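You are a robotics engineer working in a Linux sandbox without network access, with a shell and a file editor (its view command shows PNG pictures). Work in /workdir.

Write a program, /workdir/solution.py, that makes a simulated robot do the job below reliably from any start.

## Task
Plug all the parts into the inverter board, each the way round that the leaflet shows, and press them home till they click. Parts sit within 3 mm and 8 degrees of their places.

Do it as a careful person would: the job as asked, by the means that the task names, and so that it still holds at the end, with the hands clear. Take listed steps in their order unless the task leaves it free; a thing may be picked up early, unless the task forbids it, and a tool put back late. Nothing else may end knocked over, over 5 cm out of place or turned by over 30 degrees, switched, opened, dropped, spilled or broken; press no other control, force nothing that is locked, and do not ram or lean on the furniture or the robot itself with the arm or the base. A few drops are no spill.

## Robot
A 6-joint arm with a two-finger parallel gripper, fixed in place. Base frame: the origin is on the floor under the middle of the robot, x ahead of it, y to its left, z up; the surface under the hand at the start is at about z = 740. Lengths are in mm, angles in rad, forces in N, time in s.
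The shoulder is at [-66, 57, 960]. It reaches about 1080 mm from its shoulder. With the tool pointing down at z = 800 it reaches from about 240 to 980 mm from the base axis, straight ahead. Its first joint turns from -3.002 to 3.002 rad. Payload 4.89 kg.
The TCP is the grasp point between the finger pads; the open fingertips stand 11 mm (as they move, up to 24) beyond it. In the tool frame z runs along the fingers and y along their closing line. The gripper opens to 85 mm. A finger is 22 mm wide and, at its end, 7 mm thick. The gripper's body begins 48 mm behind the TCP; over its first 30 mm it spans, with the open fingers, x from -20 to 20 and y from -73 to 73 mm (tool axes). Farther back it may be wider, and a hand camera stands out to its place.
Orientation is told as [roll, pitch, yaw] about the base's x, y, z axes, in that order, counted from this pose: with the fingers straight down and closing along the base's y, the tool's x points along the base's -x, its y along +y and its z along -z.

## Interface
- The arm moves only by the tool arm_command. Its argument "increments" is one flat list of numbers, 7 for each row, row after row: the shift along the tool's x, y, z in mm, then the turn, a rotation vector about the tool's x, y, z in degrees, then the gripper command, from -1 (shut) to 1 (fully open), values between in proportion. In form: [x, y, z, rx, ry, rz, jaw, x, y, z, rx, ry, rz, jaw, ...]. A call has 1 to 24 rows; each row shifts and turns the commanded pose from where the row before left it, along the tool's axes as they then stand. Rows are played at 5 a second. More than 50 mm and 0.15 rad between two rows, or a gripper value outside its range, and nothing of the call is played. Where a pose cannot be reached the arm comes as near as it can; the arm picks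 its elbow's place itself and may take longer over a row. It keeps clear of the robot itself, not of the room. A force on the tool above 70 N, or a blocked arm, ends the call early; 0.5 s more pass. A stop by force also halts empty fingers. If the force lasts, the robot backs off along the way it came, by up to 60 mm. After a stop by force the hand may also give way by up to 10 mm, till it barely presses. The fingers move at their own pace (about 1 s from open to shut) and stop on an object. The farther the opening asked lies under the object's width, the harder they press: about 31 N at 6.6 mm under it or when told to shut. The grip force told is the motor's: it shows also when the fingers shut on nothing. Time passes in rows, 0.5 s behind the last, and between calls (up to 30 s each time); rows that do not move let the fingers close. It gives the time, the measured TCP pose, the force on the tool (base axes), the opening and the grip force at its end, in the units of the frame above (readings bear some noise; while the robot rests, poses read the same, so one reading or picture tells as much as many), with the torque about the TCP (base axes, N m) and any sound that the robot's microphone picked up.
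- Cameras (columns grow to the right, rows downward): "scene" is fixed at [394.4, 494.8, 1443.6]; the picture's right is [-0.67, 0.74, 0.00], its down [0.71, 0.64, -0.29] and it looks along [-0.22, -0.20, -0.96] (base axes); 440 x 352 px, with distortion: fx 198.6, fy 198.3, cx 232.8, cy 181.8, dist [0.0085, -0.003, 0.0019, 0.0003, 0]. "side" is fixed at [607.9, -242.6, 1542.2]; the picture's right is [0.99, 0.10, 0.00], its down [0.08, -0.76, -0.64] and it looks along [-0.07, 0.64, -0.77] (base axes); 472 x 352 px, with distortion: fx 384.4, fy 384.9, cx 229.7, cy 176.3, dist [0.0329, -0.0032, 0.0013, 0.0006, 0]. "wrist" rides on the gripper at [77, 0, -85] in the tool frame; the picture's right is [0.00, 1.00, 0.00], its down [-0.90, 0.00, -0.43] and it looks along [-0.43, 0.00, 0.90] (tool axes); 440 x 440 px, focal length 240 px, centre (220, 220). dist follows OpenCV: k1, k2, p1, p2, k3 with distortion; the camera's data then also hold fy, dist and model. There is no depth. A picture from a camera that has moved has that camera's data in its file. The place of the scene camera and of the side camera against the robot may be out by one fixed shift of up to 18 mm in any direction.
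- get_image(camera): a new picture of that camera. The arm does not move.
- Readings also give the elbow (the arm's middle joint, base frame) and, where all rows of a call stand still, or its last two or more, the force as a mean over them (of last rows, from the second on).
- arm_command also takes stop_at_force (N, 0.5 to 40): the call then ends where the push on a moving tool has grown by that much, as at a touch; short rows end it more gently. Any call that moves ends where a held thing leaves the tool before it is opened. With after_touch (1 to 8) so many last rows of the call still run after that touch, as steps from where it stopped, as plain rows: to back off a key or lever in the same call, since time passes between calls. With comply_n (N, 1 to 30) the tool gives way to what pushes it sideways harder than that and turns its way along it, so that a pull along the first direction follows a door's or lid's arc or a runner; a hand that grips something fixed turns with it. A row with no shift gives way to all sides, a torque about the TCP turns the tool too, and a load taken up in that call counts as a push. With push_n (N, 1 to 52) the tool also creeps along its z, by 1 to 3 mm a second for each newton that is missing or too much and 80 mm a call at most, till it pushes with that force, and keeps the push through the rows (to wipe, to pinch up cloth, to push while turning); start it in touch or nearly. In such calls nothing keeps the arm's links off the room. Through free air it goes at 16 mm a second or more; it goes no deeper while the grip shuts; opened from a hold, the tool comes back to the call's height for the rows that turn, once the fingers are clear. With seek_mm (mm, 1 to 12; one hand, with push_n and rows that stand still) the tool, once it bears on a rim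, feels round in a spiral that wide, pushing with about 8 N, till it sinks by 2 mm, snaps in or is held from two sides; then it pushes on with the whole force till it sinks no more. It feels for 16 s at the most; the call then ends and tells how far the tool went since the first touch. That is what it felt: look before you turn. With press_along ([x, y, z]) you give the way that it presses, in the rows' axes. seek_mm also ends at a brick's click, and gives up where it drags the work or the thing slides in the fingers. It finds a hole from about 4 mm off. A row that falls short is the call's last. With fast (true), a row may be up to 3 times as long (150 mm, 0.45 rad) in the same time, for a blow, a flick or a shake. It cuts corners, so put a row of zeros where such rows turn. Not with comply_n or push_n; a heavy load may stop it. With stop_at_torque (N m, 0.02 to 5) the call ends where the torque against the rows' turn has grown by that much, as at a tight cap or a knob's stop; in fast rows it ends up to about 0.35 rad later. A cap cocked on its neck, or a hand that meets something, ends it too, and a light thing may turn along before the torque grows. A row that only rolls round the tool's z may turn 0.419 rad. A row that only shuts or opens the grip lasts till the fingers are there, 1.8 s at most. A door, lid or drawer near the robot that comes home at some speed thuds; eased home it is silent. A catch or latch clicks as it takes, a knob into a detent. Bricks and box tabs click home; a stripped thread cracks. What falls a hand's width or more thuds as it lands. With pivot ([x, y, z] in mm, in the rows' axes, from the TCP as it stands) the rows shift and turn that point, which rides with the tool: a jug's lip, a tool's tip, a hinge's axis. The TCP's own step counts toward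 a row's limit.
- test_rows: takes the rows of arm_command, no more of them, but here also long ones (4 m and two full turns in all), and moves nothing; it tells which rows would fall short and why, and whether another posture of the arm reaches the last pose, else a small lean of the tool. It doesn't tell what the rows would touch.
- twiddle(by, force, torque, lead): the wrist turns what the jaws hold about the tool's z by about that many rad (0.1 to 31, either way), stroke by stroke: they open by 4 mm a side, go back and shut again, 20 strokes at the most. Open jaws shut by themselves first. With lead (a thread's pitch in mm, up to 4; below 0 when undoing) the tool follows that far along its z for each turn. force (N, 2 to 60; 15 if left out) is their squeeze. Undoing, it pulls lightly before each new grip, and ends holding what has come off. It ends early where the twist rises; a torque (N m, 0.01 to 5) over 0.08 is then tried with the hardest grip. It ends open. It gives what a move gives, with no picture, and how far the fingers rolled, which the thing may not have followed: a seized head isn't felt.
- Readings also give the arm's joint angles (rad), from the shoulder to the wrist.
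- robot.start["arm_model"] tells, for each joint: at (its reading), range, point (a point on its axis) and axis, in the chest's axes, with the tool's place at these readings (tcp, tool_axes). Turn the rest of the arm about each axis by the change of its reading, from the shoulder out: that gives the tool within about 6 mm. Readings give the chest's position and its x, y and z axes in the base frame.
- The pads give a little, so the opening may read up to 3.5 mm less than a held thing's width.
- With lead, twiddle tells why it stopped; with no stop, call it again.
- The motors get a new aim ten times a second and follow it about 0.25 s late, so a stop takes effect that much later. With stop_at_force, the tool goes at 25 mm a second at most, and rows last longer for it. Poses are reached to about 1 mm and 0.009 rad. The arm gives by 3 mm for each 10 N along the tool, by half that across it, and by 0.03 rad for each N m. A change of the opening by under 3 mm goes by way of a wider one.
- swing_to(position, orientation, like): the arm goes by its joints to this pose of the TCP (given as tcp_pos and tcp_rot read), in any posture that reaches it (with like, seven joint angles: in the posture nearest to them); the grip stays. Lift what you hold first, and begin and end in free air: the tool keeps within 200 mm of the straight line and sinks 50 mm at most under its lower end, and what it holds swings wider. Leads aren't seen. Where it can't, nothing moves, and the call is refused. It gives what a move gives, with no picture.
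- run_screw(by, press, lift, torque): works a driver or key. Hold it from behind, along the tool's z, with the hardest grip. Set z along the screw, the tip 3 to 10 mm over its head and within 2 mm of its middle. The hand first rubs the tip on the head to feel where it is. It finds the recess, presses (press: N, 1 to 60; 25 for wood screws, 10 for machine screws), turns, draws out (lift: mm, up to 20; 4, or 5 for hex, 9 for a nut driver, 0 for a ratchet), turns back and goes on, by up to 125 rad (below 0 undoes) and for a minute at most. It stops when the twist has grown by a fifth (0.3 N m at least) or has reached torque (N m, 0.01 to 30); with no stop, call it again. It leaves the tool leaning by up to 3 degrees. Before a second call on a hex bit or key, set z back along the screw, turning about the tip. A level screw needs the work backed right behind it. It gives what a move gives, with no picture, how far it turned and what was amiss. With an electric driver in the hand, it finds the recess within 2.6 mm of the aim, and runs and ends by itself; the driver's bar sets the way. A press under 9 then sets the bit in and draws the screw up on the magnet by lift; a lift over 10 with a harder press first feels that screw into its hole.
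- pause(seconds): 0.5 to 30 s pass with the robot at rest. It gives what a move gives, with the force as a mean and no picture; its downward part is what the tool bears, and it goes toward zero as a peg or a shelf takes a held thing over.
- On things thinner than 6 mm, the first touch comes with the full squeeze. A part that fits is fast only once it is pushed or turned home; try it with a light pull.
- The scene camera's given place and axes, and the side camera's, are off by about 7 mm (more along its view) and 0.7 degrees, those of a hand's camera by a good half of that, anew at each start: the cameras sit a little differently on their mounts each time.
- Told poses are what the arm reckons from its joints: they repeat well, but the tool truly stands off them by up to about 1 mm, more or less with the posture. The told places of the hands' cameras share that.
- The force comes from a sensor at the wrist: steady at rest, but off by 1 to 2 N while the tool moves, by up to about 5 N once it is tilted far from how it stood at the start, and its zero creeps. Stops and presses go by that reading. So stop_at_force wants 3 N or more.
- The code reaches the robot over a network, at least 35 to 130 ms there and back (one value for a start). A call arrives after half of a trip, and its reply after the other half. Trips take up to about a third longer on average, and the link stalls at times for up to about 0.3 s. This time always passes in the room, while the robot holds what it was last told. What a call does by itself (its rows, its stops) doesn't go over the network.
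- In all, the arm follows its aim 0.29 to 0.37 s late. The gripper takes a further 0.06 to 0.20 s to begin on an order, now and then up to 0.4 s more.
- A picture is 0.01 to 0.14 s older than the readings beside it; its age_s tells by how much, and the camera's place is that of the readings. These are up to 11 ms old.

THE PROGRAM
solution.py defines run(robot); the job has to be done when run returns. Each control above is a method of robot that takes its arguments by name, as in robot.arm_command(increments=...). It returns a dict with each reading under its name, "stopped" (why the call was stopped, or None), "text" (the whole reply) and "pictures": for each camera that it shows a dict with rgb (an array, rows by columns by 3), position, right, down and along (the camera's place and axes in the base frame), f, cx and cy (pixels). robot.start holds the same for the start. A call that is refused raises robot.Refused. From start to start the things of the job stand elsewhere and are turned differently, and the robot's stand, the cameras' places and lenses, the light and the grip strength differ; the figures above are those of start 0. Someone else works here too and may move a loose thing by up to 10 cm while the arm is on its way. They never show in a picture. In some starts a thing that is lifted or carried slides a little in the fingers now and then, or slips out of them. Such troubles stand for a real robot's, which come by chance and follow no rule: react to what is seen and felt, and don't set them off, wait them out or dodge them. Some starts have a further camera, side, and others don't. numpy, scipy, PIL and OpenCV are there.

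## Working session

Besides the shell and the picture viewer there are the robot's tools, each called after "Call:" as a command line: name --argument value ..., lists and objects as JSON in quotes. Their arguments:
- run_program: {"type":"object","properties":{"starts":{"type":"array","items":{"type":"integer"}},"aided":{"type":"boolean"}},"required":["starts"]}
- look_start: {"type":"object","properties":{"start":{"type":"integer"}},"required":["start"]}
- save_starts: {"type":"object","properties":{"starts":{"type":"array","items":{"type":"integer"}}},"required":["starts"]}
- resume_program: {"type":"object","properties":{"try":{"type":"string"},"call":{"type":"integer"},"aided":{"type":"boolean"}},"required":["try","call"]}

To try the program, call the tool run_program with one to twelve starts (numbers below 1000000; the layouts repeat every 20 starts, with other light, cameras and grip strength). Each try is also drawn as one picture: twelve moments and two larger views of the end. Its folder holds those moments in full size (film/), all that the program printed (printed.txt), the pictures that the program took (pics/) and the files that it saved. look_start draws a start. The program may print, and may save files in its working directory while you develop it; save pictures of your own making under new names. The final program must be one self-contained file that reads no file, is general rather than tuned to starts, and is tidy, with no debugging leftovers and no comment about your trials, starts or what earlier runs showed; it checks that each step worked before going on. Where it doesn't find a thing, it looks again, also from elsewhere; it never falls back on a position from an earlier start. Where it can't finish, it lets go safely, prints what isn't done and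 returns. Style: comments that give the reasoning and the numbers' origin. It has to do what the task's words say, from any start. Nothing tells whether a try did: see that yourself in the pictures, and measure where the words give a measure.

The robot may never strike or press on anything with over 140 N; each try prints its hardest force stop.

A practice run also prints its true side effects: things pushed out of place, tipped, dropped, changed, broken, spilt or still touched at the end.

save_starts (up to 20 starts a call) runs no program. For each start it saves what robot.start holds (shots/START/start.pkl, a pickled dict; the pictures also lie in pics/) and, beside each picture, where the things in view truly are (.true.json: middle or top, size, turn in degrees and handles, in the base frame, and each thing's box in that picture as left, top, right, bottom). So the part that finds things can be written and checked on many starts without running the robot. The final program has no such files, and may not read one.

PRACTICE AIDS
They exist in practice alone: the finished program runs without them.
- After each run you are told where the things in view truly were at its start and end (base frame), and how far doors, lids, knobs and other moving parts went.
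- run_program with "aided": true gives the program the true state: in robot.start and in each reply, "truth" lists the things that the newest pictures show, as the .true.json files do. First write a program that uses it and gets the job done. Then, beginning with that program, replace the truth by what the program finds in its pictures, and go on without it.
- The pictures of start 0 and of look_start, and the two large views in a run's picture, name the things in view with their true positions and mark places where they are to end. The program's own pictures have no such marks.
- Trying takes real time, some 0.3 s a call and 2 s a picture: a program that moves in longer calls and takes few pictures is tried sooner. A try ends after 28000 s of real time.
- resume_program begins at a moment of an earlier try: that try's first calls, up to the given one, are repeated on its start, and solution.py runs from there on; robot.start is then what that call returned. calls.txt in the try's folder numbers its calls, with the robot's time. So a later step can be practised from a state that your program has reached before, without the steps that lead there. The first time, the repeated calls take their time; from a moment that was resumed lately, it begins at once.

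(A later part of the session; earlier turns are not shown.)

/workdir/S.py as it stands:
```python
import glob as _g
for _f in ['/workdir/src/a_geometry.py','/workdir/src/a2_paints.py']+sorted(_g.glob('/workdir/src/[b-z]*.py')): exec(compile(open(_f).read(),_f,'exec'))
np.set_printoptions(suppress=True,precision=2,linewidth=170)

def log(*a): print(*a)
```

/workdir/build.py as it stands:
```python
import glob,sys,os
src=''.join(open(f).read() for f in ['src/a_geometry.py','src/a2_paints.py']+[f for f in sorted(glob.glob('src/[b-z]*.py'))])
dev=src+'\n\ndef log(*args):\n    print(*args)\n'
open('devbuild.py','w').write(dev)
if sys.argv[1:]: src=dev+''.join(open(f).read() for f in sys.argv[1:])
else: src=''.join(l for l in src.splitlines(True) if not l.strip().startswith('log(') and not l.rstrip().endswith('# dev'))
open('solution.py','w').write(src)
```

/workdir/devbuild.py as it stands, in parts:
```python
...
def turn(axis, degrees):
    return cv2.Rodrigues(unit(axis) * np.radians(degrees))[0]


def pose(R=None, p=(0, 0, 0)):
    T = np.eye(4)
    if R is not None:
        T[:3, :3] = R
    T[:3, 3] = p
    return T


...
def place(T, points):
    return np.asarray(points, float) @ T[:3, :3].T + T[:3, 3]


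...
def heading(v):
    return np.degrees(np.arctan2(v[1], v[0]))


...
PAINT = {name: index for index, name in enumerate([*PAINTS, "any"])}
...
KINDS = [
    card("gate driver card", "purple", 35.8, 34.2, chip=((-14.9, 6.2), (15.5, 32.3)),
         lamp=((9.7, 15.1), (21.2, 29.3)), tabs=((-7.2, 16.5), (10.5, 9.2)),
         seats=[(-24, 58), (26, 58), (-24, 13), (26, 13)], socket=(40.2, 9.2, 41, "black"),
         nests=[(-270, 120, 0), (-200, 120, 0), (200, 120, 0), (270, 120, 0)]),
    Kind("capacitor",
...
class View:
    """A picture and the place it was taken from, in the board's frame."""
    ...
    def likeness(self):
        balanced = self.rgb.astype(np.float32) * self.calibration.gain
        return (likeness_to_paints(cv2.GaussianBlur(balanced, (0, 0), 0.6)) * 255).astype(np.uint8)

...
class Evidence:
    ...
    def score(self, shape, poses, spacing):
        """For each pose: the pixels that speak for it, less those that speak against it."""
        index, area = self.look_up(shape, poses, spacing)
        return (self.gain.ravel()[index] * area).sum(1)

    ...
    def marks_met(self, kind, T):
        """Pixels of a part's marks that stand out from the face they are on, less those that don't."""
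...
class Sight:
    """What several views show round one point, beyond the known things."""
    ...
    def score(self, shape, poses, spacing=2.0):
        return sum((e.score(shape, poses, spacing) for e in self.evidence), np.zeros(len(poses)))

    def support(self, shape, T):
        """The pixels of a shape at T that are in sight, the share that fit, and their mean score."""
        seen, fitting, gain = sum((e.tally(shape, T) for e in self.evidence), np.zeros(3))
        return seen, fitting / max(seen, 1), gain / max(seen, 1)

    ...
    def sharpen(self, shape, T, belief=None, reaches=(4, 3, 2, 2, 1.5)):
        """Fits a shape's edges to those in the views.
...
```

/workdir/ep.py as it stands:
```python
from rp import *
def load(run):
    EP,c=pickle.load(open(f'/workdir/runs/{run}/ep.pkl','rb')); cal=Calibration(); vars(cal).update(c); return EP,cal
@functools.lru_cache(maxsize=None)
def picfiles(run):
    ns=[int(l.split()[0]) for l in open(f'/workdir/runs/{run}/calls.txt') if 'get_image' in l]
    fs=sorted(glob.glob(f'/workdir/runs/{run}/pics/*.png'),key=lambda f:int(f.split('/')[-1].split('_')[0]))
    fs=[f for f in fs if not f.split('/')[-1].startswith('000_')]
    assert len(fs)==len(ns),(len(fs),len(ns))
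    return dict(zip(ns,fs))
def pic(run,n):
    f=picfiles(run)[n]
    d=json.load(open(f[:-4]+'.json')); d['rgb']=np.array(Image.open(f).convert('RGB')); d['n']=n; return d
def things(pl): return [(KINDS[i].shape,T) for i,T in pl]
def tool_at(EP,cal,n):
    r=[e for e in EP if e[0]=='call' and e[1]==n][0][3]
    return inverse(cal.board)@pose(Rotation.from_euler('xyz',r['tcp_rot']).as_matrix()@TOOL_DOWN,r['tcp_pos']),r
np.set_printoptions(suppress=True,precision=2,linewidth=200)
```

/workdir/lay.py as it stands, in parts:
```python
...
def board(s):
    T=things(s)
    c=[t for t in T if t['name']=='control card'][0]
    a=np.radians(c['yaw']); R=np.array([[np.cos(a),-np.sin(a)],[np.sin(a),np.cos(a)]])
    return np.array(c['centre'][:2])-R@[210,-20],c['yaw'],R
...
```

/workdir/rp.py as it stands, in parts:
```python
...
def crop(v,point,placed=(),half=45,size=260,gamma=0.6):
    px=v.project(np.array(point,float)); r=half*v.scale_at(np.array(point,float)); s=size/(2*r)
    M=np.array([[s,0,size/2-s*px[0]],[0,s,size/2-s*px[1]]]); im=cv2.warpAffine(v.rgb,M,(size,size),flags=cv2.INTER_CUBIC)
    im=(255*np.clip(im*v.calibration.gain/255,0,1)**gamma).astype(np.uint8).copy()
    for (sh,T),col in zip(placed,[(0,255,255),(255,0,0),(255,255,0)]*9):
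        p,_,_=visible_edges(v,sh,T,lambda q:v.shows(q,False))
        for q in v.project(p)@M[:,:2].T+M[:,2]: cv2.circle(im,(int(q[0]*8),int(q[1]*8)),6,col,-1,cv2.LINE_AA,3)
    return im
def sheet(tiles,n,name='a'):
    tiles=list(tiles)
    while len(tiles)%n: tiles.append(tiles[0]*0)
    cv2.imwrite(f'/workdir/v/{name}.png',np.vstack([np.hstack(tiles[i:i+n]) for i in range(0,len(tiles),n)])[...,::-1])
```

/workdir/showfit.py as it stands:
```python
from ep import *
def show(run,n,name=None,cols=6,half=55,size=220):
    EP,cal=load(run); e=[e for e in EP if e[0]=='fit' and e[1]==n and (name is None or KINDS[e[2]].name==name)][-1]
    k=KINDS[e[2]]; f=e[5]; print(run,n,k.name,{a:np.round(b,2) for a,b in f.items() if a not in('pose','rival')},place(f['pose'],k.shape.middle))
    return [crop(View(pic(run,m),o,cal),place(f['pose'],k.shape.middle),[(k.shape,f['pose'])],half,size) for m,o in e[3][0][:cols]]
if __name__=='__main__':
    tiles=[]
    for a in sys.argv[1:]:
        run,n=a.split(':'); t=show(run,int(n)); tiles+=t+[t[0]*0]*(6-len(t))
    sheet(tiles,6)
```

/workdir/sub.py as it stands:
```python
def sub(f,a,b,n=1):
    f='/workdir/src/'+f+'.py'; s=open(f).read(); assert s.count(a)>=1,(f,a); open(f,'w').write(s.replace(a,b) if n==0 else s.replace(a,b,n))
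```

```bash
cd /workdir && cat src/i_room.py src/h_arm.py
```

```text
# ======================================================================================
# Keeping clear of things: routes and viewpoints
# ======================================================================================

BERTH = 12.0  # kept on the way, where the arm lags and cuts corners by a few mm
GROUND = Blocks(GROUND_SHAPES)
COLUMN = Shape([Prism(circle(90, *SHOULDER[:2]), 0, SHOULDER[2] + 90, "any", smooth=True)])
# Loose parts may be anywhere by now. None is taller than this, so all sideways moves pass over it.
CLUTTER = Blocks([(TABLE_SHAPE, pose(None, 58 * Z))])
# The same for a part that is not accounted for, and may lie on the board.
ON_BOARD = Shape([box(span(280), span(180), (0, 105), "any")])


class Room:
    """The bench with the given things on it, [(shape, pose), ...].

    mishaps: tool poses at which a step has failed.
    """

    def __init__(self, calibration, things, mishaps=()):
        self.board, self.base, self.mishaps = calibration.board, inverse(calibration.board), mishaps
        self.things = Blocks([*FIXTURES, (COLUMN, self.base), *things])

    def joints(self, T):
        return joints_for(self.board @ T)

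    def mishaps_at(self, T):
        return sum(np.less(apart(T, other), (30, 25)).all() for other in self.mishaps)

    def gaps(self, poses, opening, load=None, ground=GROUND):
        """The least gap to the things, and to the ground, of the robot at these poses.

        load: points of a held part in the tool's frame. Out of reach counts as no gap at all.
        """
        hand = hand_balls(round(opening))
        # Only the fingers' shape is known closely; the rest gets a margin, the arm a larger one.
        hand = hand + np.outer(np.arange(len(hand)) >= 2 * len(FINGER), (0, 0, 0, 2))
        if load is not None:
            hand = np.vstack([hand, np.c_[load, np.ones(len(load))]])
        everything = []
        for T in poses:
            q = self.joints(T)
            if q is None:
                return -99.0, -99.0
            arm = arm_balls(q)
            everything += [np.c_[place(T, hand[:, :3]), hand[:, 3]],
                           np.c_[place(self.base, arm[:, :3]), arm[:, 3] + 8]]
        everything = np.vstack(everything)
        return tuple(blocks.gaps(everything[:, :3], everything[:, 3], 2 * BERTH).min()
                     for blocks in (self.things, ground))

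    def glides(self, A, B, length):
        """Ways from A to B: the tool turns as the joints would; it goes straight, or as they would."""
        first, last = self.joints(A), self.joints(B)
        if first is None or last is None:
            yield rows_between(A, B, length)
            return
        for straight in (True, False):
            count = len(rows_between(A, B, length))
            while True:
                shares = np.linspace(0, 1, count + 1)
                poses = [self.base @ chain(first + share * (last - first))[0] for share in shares]
                if straight:
                    poses = [pose(T[:3, :3], between(A, B, share)[:3, 3]) for T, share in zip(poses, shares)]
                excess = (np.array([apart(*pair) for pair in itertools.pairwise(poses)]) /
                          (length, ROW_TURN)).max()
                if excess <= 1.001:
                    break
                count = math.ceil(count * excess)
            joints = [self.joints(T) for T in poses]
            if all(q is not None for q in joints) and np.abs(np.diff(joints, axis=0)).max() < 0.4:
                yield poses[1:]

    def leg(self, A, B, opening, load, upright=None):
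        """Rows of a clear way from A to B, or None. An upright leg gives its lower end."""
        ground, berth, length = CLUTTER, BERTH, ROW_LENGTH
        if upright is not None:
            # Close to its end the way can be no wider than that is.
            ground, berth, length = GROUND, min(BERTH, min(self.gaps([upright], opening, load)) - 1.5), 25
        for poses in self.glides(A, B, length):
            halfway = [between(a, b, 0.5) for a, b in zip([A, *poses], poses)]
            if min(self.gaps(poses + halfway, opening, load, ground)) >= berth:
                return poses
        return None

    def raised(self, T, height, opening, load=None):
        """T lifted till the hand and its load are that high, and drawn in till it is in reach."""
        hand = hand_balls(round(opening))
        lowest = (place(T, hand[:, :3])[:, 2] - hand[:, 3]).min()
        if load is not None:
            lowest = min(lowest, place(T, load)[:, 2].min())
        inward = unit((place(self.base, SHOULDER) - T[:3, 3]) * (1, 1, 0))
        for drawn in (0, 15, 30, 60, 100, 150, -30, -60, -100):
            lifted = shifted(T, max(height - lowest, 0) * Z + drawn * inward)
            if self.joints(lifted) is not None:
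                return lifted
        return T

    def route(self, start, goal, opening, load=None):
        """Rows from start to goal, no higher than they need be; None if no way is found."""
        if min(self.gaps([goal], opening, load)) < 1:
            return None
        direct = self.leg(start, goal, opening, load)
        if direct:
            return direct
        for height in (70, 100, 125, 160, 220, 320):
            up, over = (self.raised(T, height, opening, load) for T in (start, goal))
            legs = [self.leg(start, up, opening, load, start), self.leg(up, over, opening, load),
                    self.leg(over, goal, opening, load, goal)]
            if all(legs):
                # A row of rest at each corner keeps the arm from cutting it.
                return [*legs[0], up, *legs[1], over, *legs[2]]
        return None

    def hidden_share(self, points, eye):
        """The share of the points that things hide from an eye."""
        rays = points[:, None] + np.arange(8, 130, 4)[:, None] * unit(eye - points)[:, None]
        return (self.things.gaps(rays.reshape(-1, 3), 0, 1).reshape(len(points), -1) < 1).any(1).mean()

    def viewpoints(self, tool, point, distances, merit, rng, hidden, count=1500):
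        """Tool poses from which the camera sees a point, but for a hidden share; the better ones first.

        merit rates the tool's axes and the directions from the point to the camera; the time to
        get there from tool, and a leaning hand, count against it.
        """
        yaws = np.where(rng.random(count) < 0.5, heading(tool[:3, 1]) - 90 + rng.normal(0, 15, count),
                        rng.uniform(0, 360, count))
        leans = rng.normal(0, 1, (count, 3)) * (1, 1, 0) * rng.uniform(0, 0.45, (count, 1))
        axes = (Rotation.from_rotvec(leans) * Rotation.from_rotvec(np.outer(np.radians(yaws), Z))).as_matrix()
        axes = axes @ TOOL_DOWN
        # The point goes into the picture's upper half, or between the open fingers.
        slants = np.where(rng.random((count, 1)) < 0.75, rng.uniform((-0.4, -0.5), (0.4, -0.05), (count, 2)),
                          rng.uniform((-0.06, -0.05), (0.06, 0.25), (count, 2)))
        toward = -np.einsum("nij,nj->ni", axes @ MOUNT[:3, :3], unit(np.c_[slants, np.ones(count)]))
        eyes = point + toward * rng.uniform(*distances, (count, 1))
        places = eyes - axes @ MOUNT[:3, 3]
        rows = np.maximum(np.linalg.norm(places - tool[:3, 3], axis=1) / ROW_LENGTH,
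                          angles_to(axes, tool[:3, :3]) / ROW_TURN)
        merits = merit(axes, toward) - 0.015 * rows - 0.3 * (leans ** 2).sum(1)
        around = point + 10 * ball_of_directions(14)[:7]
        for i in np.argsort(-merits):
            T = pose(axes[i], places[i])
            # The fingers must be free to shut there, too.
            if (all(min(self.gaps([T], opening, None, CLUTTER)) > BERTH for opening in (FULL_OPENING, 40, 0))
                    and self.hidden_share(around, eyes[i]) <= hidden):
                yield T


def angles_to(axes, R):
    """Degrees between each of several rotations and one more."""
    return np.degrees(np.arccos(np.clip((np.einsum("nij,ij->n", axes, R) - 1) / 2, -1, 1)))


def novelty(toward, point, views):
    """Merit of directions to look from: aslant by about 30 degrees, and unlike those before."""
    merit = -((np.degrees(np.arccos(toward[:, 2])) - 32) / 35) ** 2
    earlier = [unit(view.eye - point) for view in views if view.shows(point[None])[0]]
    if earlier:
        nearest = np.degrees(np.arccos(np.clip(toward @ np.transpose(earlier), -1, 1))).min(1)
        merit += 1.5 * np.minimum(nearest / 55, 1)
    return merit

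# ======================================================================================
# Driving the arm
# ======================================================================================

ROW_LENGTH, ROW_TURN, ROWS_A_CALL = 46.0, 8.2, 24  # just under the robot's limits; mm, degrees


class Trouble(Exception):
    """A step did not work. The job looks again and tries anew."""


def rows_between(A, B, length=ROW_LENGTH):
    """Poses on the straight way from A to B, with B but without A."""
    distance, angle = apart(A, B)
    count = max(1, math.ceil(max(distance / length, angle / ROW_TURN)))
    return [between(A, B, (i + 1) / count) for i in range(count)]


class Arm:
    """Takes and tells poses in the board's frame.

    The robot adds each row to the pose it was last told, which it does not tell back, and from
    which the tool may lag by a millimetre of friction or more under load. So that pose is kept
    here, as the aim.
    """

    def __init__(self, robot, calibration):
        self.robot, self.calibration, self.clicked = robot, calibration, False
        self.note(robot.start)
        self.commanded, self.opening = self.measured, min(self.width, FULL_OPENING)

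    def note(self, reply):
        R = Rotation.from_euler("xyz", reply["tcp_rot"]).as_matrix() @ TOOL_DOWN
        self.measured, self.width = pose(R, reply["tcp_pos"]), reply["gripper_width"]
        self.base_force = np.array(reply["ft_force"], float)
        self.time, self.why, self.stopped = reply["t"], str(reply.get("stopped")), bool(reply.get("stopped"))  # dev
        self.clicked |= "snap" in str(reply.get("heard"))

    @property
    def tool(self):
        return inverse(self.calibration.board) @ self.measured

    @property
    def aim(self):
        return inverse(self.calibration.board) @ self.commanded

    @property
    def force(self):
        return self.base_force @ self.calibration.board[:3, :3]

    def play(self, poses, **options):
        """Runs through the poses, one a row. Tells why the robot stopped early, or None."""
        jaw = float(np.clip(2 * self.opening / FULL_OPENING - 1, -1, 1))
        for first in range(0, len(poses), ROWS_A_CALL):
            rows, last = [], self.commanded
            for T in poses[first:first + ROWS_A_CALL]:
                T = self.calibration.board @ T
                step, last = inverse(last) @ T, T
                rows += [*step[:3, 3].tolist(), *np.degrees(rotvec(step[:3, :3])).tolist(), jaw]
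            try:
                reply = self.robot.arm_command(increments=rows, **options)
            except self.robot.Refused as refusal:
                raise Trouble(f"the robot refused a move ({refusal})") from refusal
            self.note(reply)
            self.commanded = last
            if reply["stopped"] or "push_n" in options:
                # The robot has chosen its own place. A turn that was done still stands.
                turned = apart(last, self.measured)[1] < 1.5
                self.commanded = pose((last if turned else self.measured)[:3, :3], self.measured[:3, 3])
                return reply["stopped"]
        return None

    def travel(self, poses):
        """Runs through free air, and comes to rest so that a picture can be taken."""
        way = [self.aim, *poses]
        stopped = self.play([*poses, poses[-1], poses[-1]])
        distance, angle = apart(self.commanded, self.measured)
        # At rest in free air the tool shows where the aim truly is, but for friction.
        self.commanded = between(self.commanded, self.measured, 1 if distance > 2 or angle > 1 else 0.3)
        if stopped:
            raise Trouble(f"the arm was stopped ({stopped})")
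        if distance > 8 or angle > 4:
            # The robot keeps clear of itself and may be in a corner now. The way it came is open.
            back = way[np.argmin([sum(apart(T, self.tool)) for T in way])::-1]
            self.play(rows_between(self.aim, back[0]) + back)
            raise Trouble("the arm fell short of its goal")

    def move(self, T, length=ROW_LENGTH):
        self.travel(rows_between(self.aim, T, length))

    def feel_toward(self, T, force, speed):
        """Goes straight toward T, at speed mm a second, till it feels the force. True if it did."""
        poses = rows_between(self.aim, T, speed / 5)
        stopped = self.play([*poses, T], stop_at_force=force)
        if stopped and "as much as was asked" not in stopped:
            raise Trouble(f"the arm stopped ({stopped})")
        return stopped is not None

    def aim_for(self, T, tool):
        """The aim that takes the tool, now seen at tool, to T in spite of the joints' friction.

        About half of the lag that friction has left stays over a small move.
        """
        return shifted(T, np.clip((self.aim[:3, 3] - tool[:3, 3]) / 2, -1, 1))

    def set_opening(self, opening):
        self.opening = opening
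        self.play([self.aim])

    def picture(self, camera="wrist"):
        reply = self.robot.get_image(camera=camera)
        self.clicked |= "snap" in str(reply.get("heard"))
        return reply["pictures"][camera]

    def view(self):
        return View(self.picture(), self.width, self.calibration)
```

```bash
cd /workdir && export OMP_NUM_THREADS=1 && python3 - <<'E'
from ep import *
EP,cal=load('020_start29')
print([(e[1],len(e[3][0])) for e in EP if e[0]=='fit' and KINDS[e[2]].name=='capacitor' and 170<e[1]<225])
E
python3 showfit.py 020_start29:220 020_start29:192
```

```text
[(173, 2), (173, 3), (173, 3), (173, 3), (173, 3), (173, 3), (173, 3), (173, 3), (173, 3), (173, 3), (175, 1), (177, 2), (179, 3), (181, 4), (183, 5), (185, 6), (187, 7), (190, 8), (192, 9), (192, 9), (212, 1), (214, 2), (216, 3), (218, 4), (220, 5), (220, 5)]
020_start29 220 capacitor {'doubt': np.float64(0.24), 'edges_met': np.float64(0.85), 'lead': np.float64(670.43), 'seen': np.float64(8733.16), 'fitting': np.float64(0.96), 'gain': np.float64(0.49), 'strength': np.float64(2.3)} [-133.07  135.06   22.62]
020_start29 192 capacitor {'doubt': np.float64(0.27), 'edges_met': np.float64(0.78), 'lead': np.float64(587.34), 'seen': np.float64(17399.94), 'fitting': np.float64(0.94), 'gain': np.float64(0.58), 'strength': np.float64(2.3)} [-133.12  135.2    22.36]
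```

View /workdir/v/a.png

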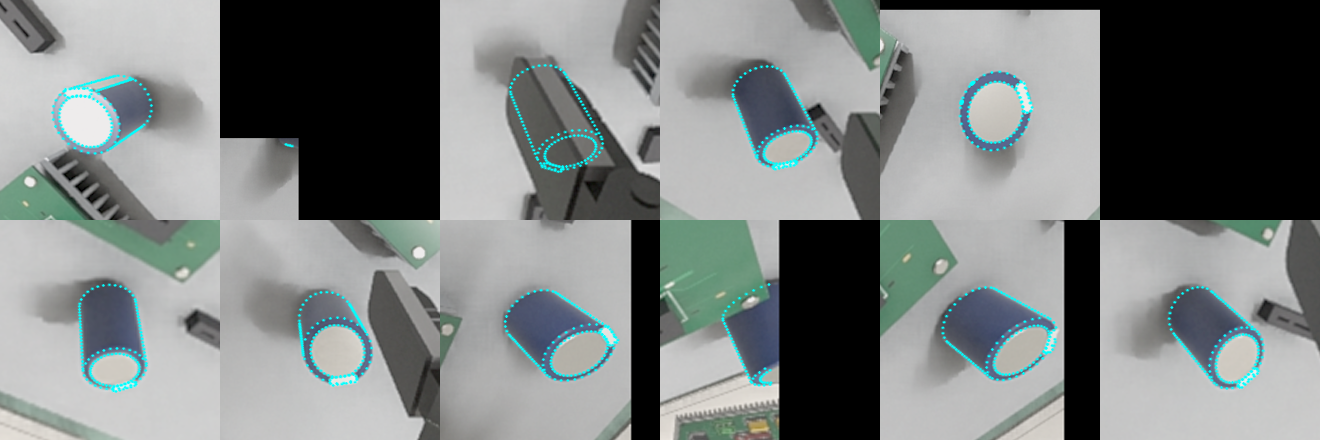

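```bash
cd /workdir && export OMP_NUM_THREADS=1 && python3 - <<'E'
from ep import *
run='020_start29'
EP,cal=load(run)
tiles=[]
for n in (220,192):
    e=[e for e in EP if e[0]=='fit' and e[1]==n][0]
    k=KINDS[e[2]]; f=e[5]
    t=[crop(View(pic(run,m),o,cal),place(f['pose'],k.shape.middle),[],45,220) for m,o in e[3][0][:6]]
    tiles+=t+[t[0]*0]*(6-len(t))
    t=[crop(View(pic(run,m),o,cal),place(f['pose'],k.shape.middle),[(k.shape,f['pose'])],45,220) for m,o in e[3][0][:6]]
    tiles+=t+[t[0]*0]*(6-len(t))
sheet(tiles,6)
E
```

```text
(no output)
```

View /workdir/v/a.png

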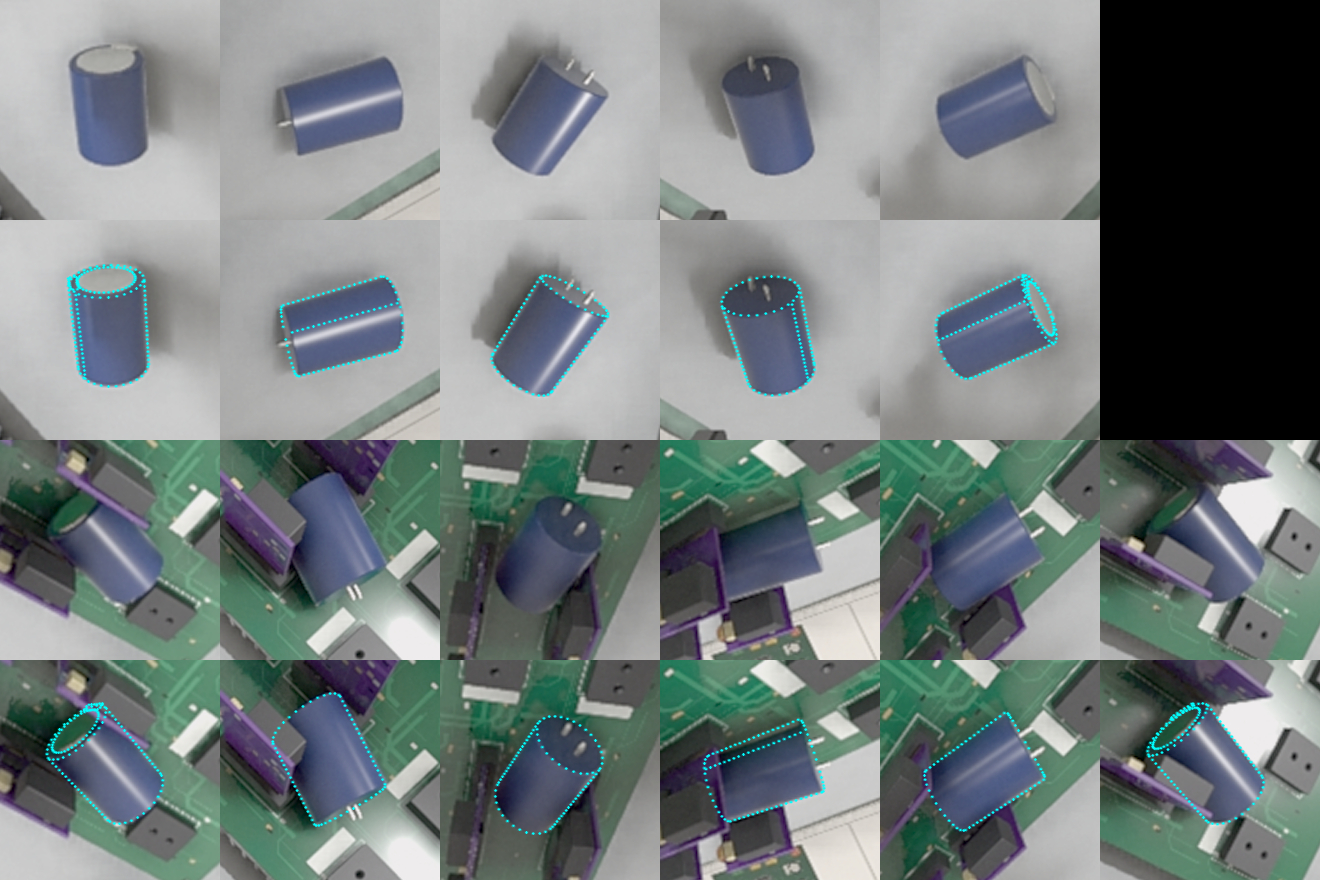

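```bash
cd /workdir && export OMP_NUM_THREADS=1 && cat rp.py | head -40; python3 - <<'E'
from ep import *
run='020_start29'
EP,cal=load(run)
e=[e for e in EP if e[0]=='fit' and e[1]==220][0]
k=KINDS[e[2]]; f=e[5]
views=[View(pic(run,m),o,cal) for m,o in e[3][0]]
s=Sight(views,things(e[3][1]),e[3][2],np.random.default_rng(0))
for d in range(0,360,20):
    T=f['pose']@pose(turn(Z,d))
    T2,dbt,em=s.sharpen(k.shape,T)
    print(d,T[2,:2],'score %.0f marks %.0f'%(s.score(k.shape,T[None])[0],sum(v.marks_met(k,T) for v in s.evidence)),'| sharp',T2[2,:2],'score %.0f marks %.0f edges %.2f'%(s.score(k.shape,T2[None])[0],sum(v.marks_met(k,T2) for v in s.evidence),em), s.support(k.shape,T2)[0].round())
tiles=[]
for r,ns in (('020_start29',(204,231,233,321,375)),):
  for n in ns:
    e=[e for e in EP if e[0]=='held' and e[1]==n][0]
    v=View(pic(run,n),e[3][0][1],cal)
    tiles.append(crop(v,place(e[6],k.shape.middle),[],50,300))
sheet(tiles,5)
E
```

```text
from S import *
import json,glob,pickle,dv,sys
from PIL import Image
KD={k.name:k for k in KINDS}
def pics(run):
    out={}
    for f in sorted(glob.glob(f'/workdir/runs/{run}/pics/*_wrist.png'),key=lambda f:int(f.split('/')[-1].split('_')[0])):
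        d=json.load(open(f[:-4]+'.json')); d['rgb']=np.array(Image.open(f).convert('RGB')); out[int(f.split('/')[-1].split('_')[0])]=d
    return out
def calib(run,P):
    import lay
    n=int(run.split('start')[1])%20; o,y,_=lay.board(n); c=Calibration(); c.board=pose(turn(Z,y),(*o,747))
    V=[View(P[k],85,c) for k in list(P)[1:13]]
    calibrate(V[:1],c,[20,6,3,0]); m=calibrate(V[:6],c,[10,5,2,0,0,0]); [v.settle() for v in V]; balance_colours(V,c); return c
def crop(v,point,placed=(),half=45,size=260,gamma=0.6):
    px=v.project(np.array(point,float)); r=half*v.scale_at(np.array(point,float)); s=size/(2*r)
    M=np.array([[s,0,size/2-s*px[0]],[0,s,size/2-s*px[1]]]); im=cv2.warpAffine(v.rgb,M,(size,size),flags=cv2.INTER_CUBIC)
    im=(255*np.clip(im*v.calibration.gain/255,0,1)**gamma).astype(np.uint8).copy()
    for (sh,T),col in zip(placed,[(0,255,255),(255,0,0),(255,255,0)]*9):
        p,_,_=visible_edges(v,sh,T,lambda q:v.shows(q,False))
        for q in v.project(p)@M[:,:2].T+M[:,2]: cv2.circle(im,(int(q[0]*8),int(q[1]*8)),6,col,-1,cv2.LINE_AA,3)
    return im
def sheet(tiles,n,name='a'):
    tiles=list(tiles)
    while len(tiles)%n: tiles.append(tiles[0]*0)
    cv2.imwrite(f'/workdir/v/{name}.png',np.vstack([np.hstack(tiles[i:i+n]) for i in range(0,len(tiles),n)])[...,::-1])
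0 [0.19 0.98] score 7050 marks 1464 | sharp [0.18 0.98] score 7024 marks 1457 edges 0.72 13582.0
20 [0.52 0.86] score 6146 marks -30 | sharp [0.49 0.87] score 6162 marks -203 edges 0.68 13531.0
40 [0.78 0.63] score 5040 marks 3 | sharp [0.78 0.62] score 4973 marks -261 edges 0.66 13534.0
60 [0.95 0.32] score 4643 marks -2104 | sharp [0.94 0.33] score 4597 marks -2081 edges 0.64 13566.0
80 [ 1.   -0.02] score 4345 marks -899 | sharp [1. 0.] score 4284 marks -791 edges 0.66 13559.0
100 [ 0.93 -0.36] score 5123 marks -1239 | sharp [ 0.93 -0.38] score 5193 marks -539 edges 0.67 13547.0
120 [ 0.75 -0.66] score 6114 marks -146 | sharp [ 0.78 -0.62] score 5954 marks 221 edges 0.65 13553.0
140 [ 0.48 -0.87] score 7382 marks -447 | sharp [ 0.43 -0.9 ] score 7578 marks -213 edges 0.73 13583.0
160 [ 0.16 -0.99] score 8220 marks -92 | sharp [ 0.06 -1.  ] score 8385 marks -80 edges 0.74 13572.0
180 [-0.19 -0.98] score 8655 marks 85 | sharp [-0.13 -0.99] score 8636 marks 59 edges 0.75 13587.0
200 [-0.52 -0.86] score 8942 marks 384 | sharp [-0.51 -0.86] score 8888 marks 374 edges 0.79 13573.0
220 [-0.78 -0.63] score 9087 marks 444 | sharp [-0.81 -0.59] score 9080 marks 431 edges 0.79 13555.0
240 [-0.95 -0.32] score 9035 marks 437 | sharp [-0.94 -0.34] score 8992 marks 421 edges 0.78 13571.0
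260 [-1.    0.02] score 9087 marks 412 | sharp [-1.    0.05] score 9040 marks 410 edges 0.77 13564.0
280 [-0.93  0.36] score 9049 marks 424 | sharp [-0.92  0.38] score 8974 marks 399 edges 0.79 13551.0
300 [-0.75  0.66] score 9038 marks 380 | sharp [-0.77  0.64] score 8999 marks 381 edges 0.80 13564.0
320 [-0.48  0.87] score 8805 marks 276 | sharp [-0.64  0.77] score 8917 marks 342 edges 0.75 13576.0
340 [-0.16  0.99] score 8227 marks -113 | sharp [-0.25  0.97] score 8385 marks 14 edges 0.74 13586.0
```

View /workdir/v/a.png

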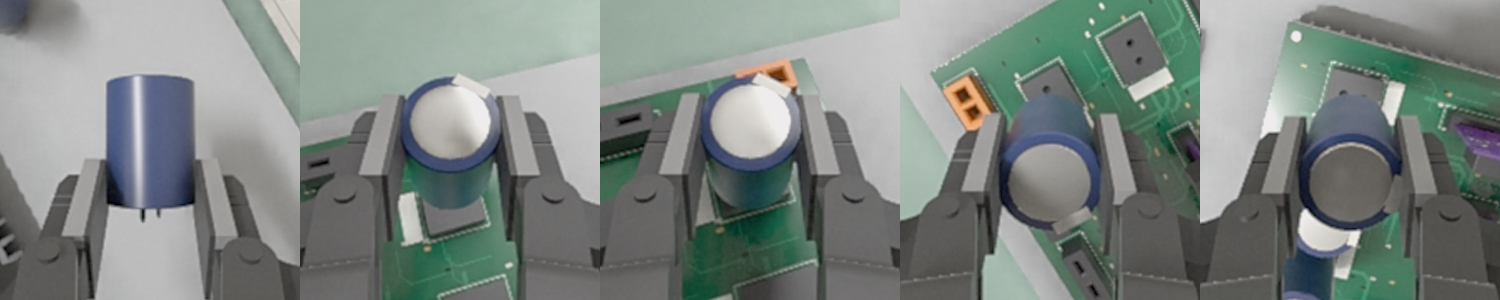

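```bash
cd /workdir && export OMP_NUM_THREADS=1 && python3 - <<'E'
from sub import sub
sub('e_pictures','''                total += area[marked] @ np.clip((contrast - 0.4) / 0.25, -1, 1)
''','''                met = np.clip((contrast - 0.4) / 0.25, -1, 1)
                if kind.round:
                    # Round a cylinder mere shade makes as much contrast, so the colour has to differ too.
                    met = np.minimum(met, 1 - self.likeness[PAINT[kind.paint], row[marked], column[marked]] / 128)
                total += area[marked] @ met
''')
E
python3 build.py; cat > t_scan.py <<'E'
from ep import *
import os
k=KINDS[1]; rng=np.random.default_rng(0); out=[]
for run in [r for r in sorted(os.listdir('runs')) if r[:3] in sys.argv[1].split(',')]:
    EP,cal=load(run); truth=None; last=-9
    for e in EP:
        if e[0]=='pic': truth=e[2]
        if e[0]=='held' and e[2]==1 and e[6] is not None:
            first=e[1]-last>8; last=e[1]
            if not first: continue
            T=cal.board@e[5]; m=place(T,k.shape.middle)
            ts=[t for t in truth if 'capac' in t['name']]
            if not ts or e[5][2,2]<0.9: continue
            t=min(ts,key=lambda t:np.linalg.norm(t['centre']-m))
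            d=(t['yaw']-heading(T[:3,0])+180)%360-180
            v=View(pic(run,e[1]),e[3][0][1],cal)
            s=Sight([v],things(e[4]),place(e[5],k.shape.middle),rng,held=True)
            ds=np.arange(-180,180,10); P=np.array([e[5]@pose(turn(Z,x)) for x in ds])
            sc=s.score(k.shape,P); mk=np.array([s.evidence[0].marks_met(k,T) for T in P]); me=sc+mk
            b=me.argmax(); far=np.abs((ds-ds[b]+180)%360-180)>25
            out.append((run,e[1],d,ds[b],me[b]-me[18],me[b]-me[far].max(),mk[b]-mk[far].max()))
for o in out:
    if abs(o[2]-o[3])>8 or o[5]<60 or abs(o[2])>8: print('%s %d true %.0f best %d lead over exp %.0f over far %.0f (marks %.0f)'%o)
print(len(out),np.percentile([o[5] for o in out],[0,10,50,90]))
E
python3 t_scan.py 013,014,015,020
```

```text
013_start10 138 true 0 best 10 lead over exp 25 over far 263 (marks 220)
013_start12 188 true -0 best -10 lead over exp 39 over far 121 (marks 70)
013_start15 185 true 1 best 10 lead over exp 44 over far 112 (marks 116)
013_start3 153 true 94 best 90 lead over exp 622 over far 258 (marks 119)
013_start3 221 true 0 best 10 lead over exp 13 over far 225 (marks 91)
013_start7 162 true 1 best -10 lead over exp 22 over far 62 (marks 10)
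014_start18 209 true -0 best 10 lead over exp 29 over far 111 (marks 79)
014_start8 208 true -1 best -10 lead over exp 10 over far 173 (marks 109)
014_start8 238 true -1 best -20 lead over exp 56 over far 70 (marks -38)
015_start0 222 true 0 best 130 lead over exp 254 over far 242 (marks 159)
015_start14 482 true 8 best 10 lead over exp 26 over far 366 (marks 101)
015_start17 423 true -2 best 110 lead over exp 143 over far 39 (marks 9)
015_start2 184 true -0 best 10 lead over exp 36 over far 87 (marks 88)
015_start4 377 true 87 best 80 lead over exp 742 over far 107 (marks 69)
015_start9 264 true -0 best -10 lead over exp 16 over far 39 (marks 22)
020_start20 154 true 1 best -10 lead over exp 16 over far 224 (marks 61)
020_start22 154 true -0 best -10 lead over exp 55 over far 88 (marks -20)
020_start22 180 true -1 best -10 lead over exp 14 over far 78 (marks -7)
020_start22 208 true -0 best -10 lead over exp 4 over far 140 (marks -3)
020_start24 162 true 0 best -20 lead over exp 22 over far 36 (marks -66)
020_start27 241 true -15 best -20 lead over exp 220 over far 406 (marks 174)
020_start29 231 true -134 best -140 lead over exp 642 over far 192 (marks 88)
020_start30 172 true 1 best 0 lead over exp 0 over far 42 (marks 85)
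020_start30 264 true 9 best 10 lead over exp 86 over far 223 (marks 127)
020_start32 154 true 1 best 10 lead over exp 9 over far 153 (marks 87)
020_start34 257 true -0 best -10 lead over exp 11 over far 67 (marks 42)
133 [ 35.74 108.01 283.82 545.32]
```

```bash
cd /workdir && export OMP_NUM_THREADS=1 && python3 - <<'E'
from ep import *
k=KINDS[1]; tiles=[]; t2=[]
for run,n in (('015_start0',222),('015_start17',423),('013_start3',153),('015_start4',377),('020_start24',162),('014_start8',238)):
    EP,cal=load(run)
    e=[e for e in EP if e[0]=='held' and e[1]==n][0]
    v=View(pic(run,n),e[3][0][1],cal)
    tiles.append(crop(v,place(e[5],k.shape.middle),[],40,240)); t2.append(crop(v,place(e[5],k.shape.middle),[(k.shape,e[5])],40,240))
sheet(tiles+t2,6)
E
```

```text
(no output)
```

View /workdir/v/a.png

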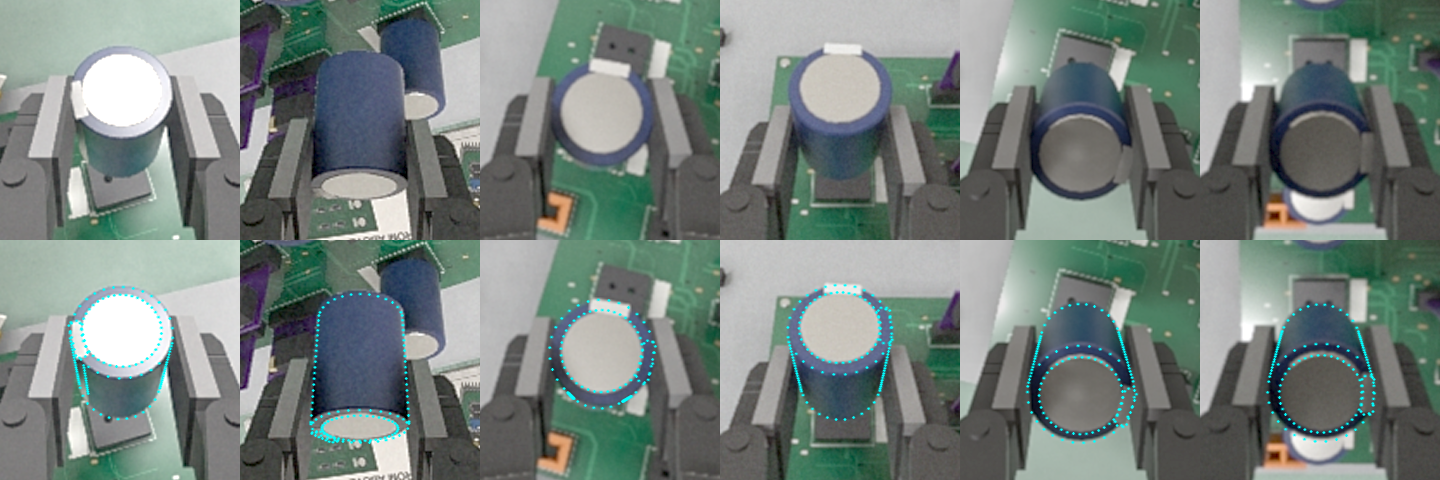

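```bash
cd /workdir && export OMP_NUM_THREADS=1 && python3 - <<'E'
from ep import *
k=KINDS[1]; tiles=[]; t2=[]
for run,n in (('013_start3',153),('015_start4',377)):
    EP,cal=load(run)
    e=[e for e in EP if e[0]=='held' and e[1]==n][0]
    v=View(pic(run,n),e[3][0][1],cal)
    t2.append(crop(v,place(e[5],k.shape.middle),[(k.shape,e[5])],32,480))
sheet(t2,2)
E
grep -n -B14 -A12 "#377 truth" runs/015_start4/log.txt | cut -c1-170
```

```text
196-  denied
197-  fit 1 [-60.9 -24.3 47.6] [-0.82 -0.58 0.02] dbt,lead,str [2.01 0.00 2.56]
198-  fit 2 [-60.4 -24.4 47.1] [-0.81 -0.58 0.03] dbt,lead,str [1.49 15.1 2.20]
199-  fit 3 [-59.5 -24.4 45.9] [-0.58 -0.81 0.03] dbt,lead,str [0.66 70.6 2.20]
200-  fit 4 [-59.5 -24.4 46.1] [-0.32 -0.95 0.03] dbt,lead,str [0.42 208 2.16]
201-  fit 5 [-59.5 -24.8 45.6] [-0.54 -0.84 0.02] dbt,lead,str [0.37 294 2.02]
202-  fit 6 [-59.5 -24.8 45.6] [-0.33 -0.94 0.02] dbt,lead,str [0.38 177 1.95]
203-  fit 7 [-59.4 -25.2 45.6] [-0.24 -0.97 0.02] dbt,lead,str [0.25 280 1.92]
204-      #366 truth-inspected [0.60 0.99 0.46] tilt 90/89
205-  plan seat [-94.0 11.0 38.0] 8.9 30.0 [4.0 6.0] lean [32.0 60.0]
206-  last look [0.01 0.45 0.68 0.03 0.60 0.20] [0.68 0.57 0.16]
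207-  at part False [-0.70 -0.26 -0.26]
208-  width 30.0 30.0 [0.00 0.40 2.20]
209-    held [-0.46 -0.08 0.43 -0.11 -0.46 0.45] [1.07 1.09 1.05 1.00 0.89 0.69 0.52] [5402 0.77 0.31]
210:      #377 truth-expected [0.16 0.14 -0.30] tilt 1/0 | -result [0.23 -0.00 0.32] tilt 1/1
211-    held [-0.12 -0.06 -0.06 -1.31 -0.44 0.64] [1.01 1.01 1.02 0.69 0.79 0.49 0.51] [5424 0.74 0.31]
212-      #379 truth-expected [0.71 0.73 -0.55] tilt 0/1 | -result [0.77 0.84 -0.48] tilt 0/1
213-  lined up shift [0.15 0.43 0.79] off [-0.73 -1.47 -1.27 -0.16 -0.02 -1.60] aim-tool [0.56 0.92 0.51]
214-  before touch [0.45 0.73 9.4 -0.28 0.05 -0.03]
215-  touch True False [0.12 0.70 5.4 -0.11 0.05 0.03] [-0.30 0.10 2.30]
216-  seek stopped in row 1: it sank and bears again, or is held from two sides; the commanded pose i False [0.24 2.30 4.8 2.32 1.22 1.76] [1.40 0.60 2.70]
217-    held [0.71 0.02 -0.82 -0.98 -3.0 0.56] [1.06 1.04 0.98 0.67 0.92 0.48 0.74] [5663 0.75 0.36]
218-      #384 truth-expected [0.81 0.71 0.92] tilt 1/3 | -result [0.75 1.12 -0.09] tilt 1/2
219-  not in [-0.01 0.10 5.3 -0.66 1.02 0.82]
220-    held [-0.10 0.02 0.33 1.16 -0.40 -0.69] [1.09 1.08 1.09 0.67 1.00 0.55 0.63] [5644 0.78 0.38]
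221-      #386 truth-expected [0.69 0.70 -0.65] tilt 2/2 | -result [0.69 0.45 -0.41] tilt 2/2
222-    held [0.00 0.01 -0.07 0.02 -0.15 -0.04] [1.06 1.08 1.04 0.79 0.87 0.53 0.63] [5655 0.77 0.38]
```

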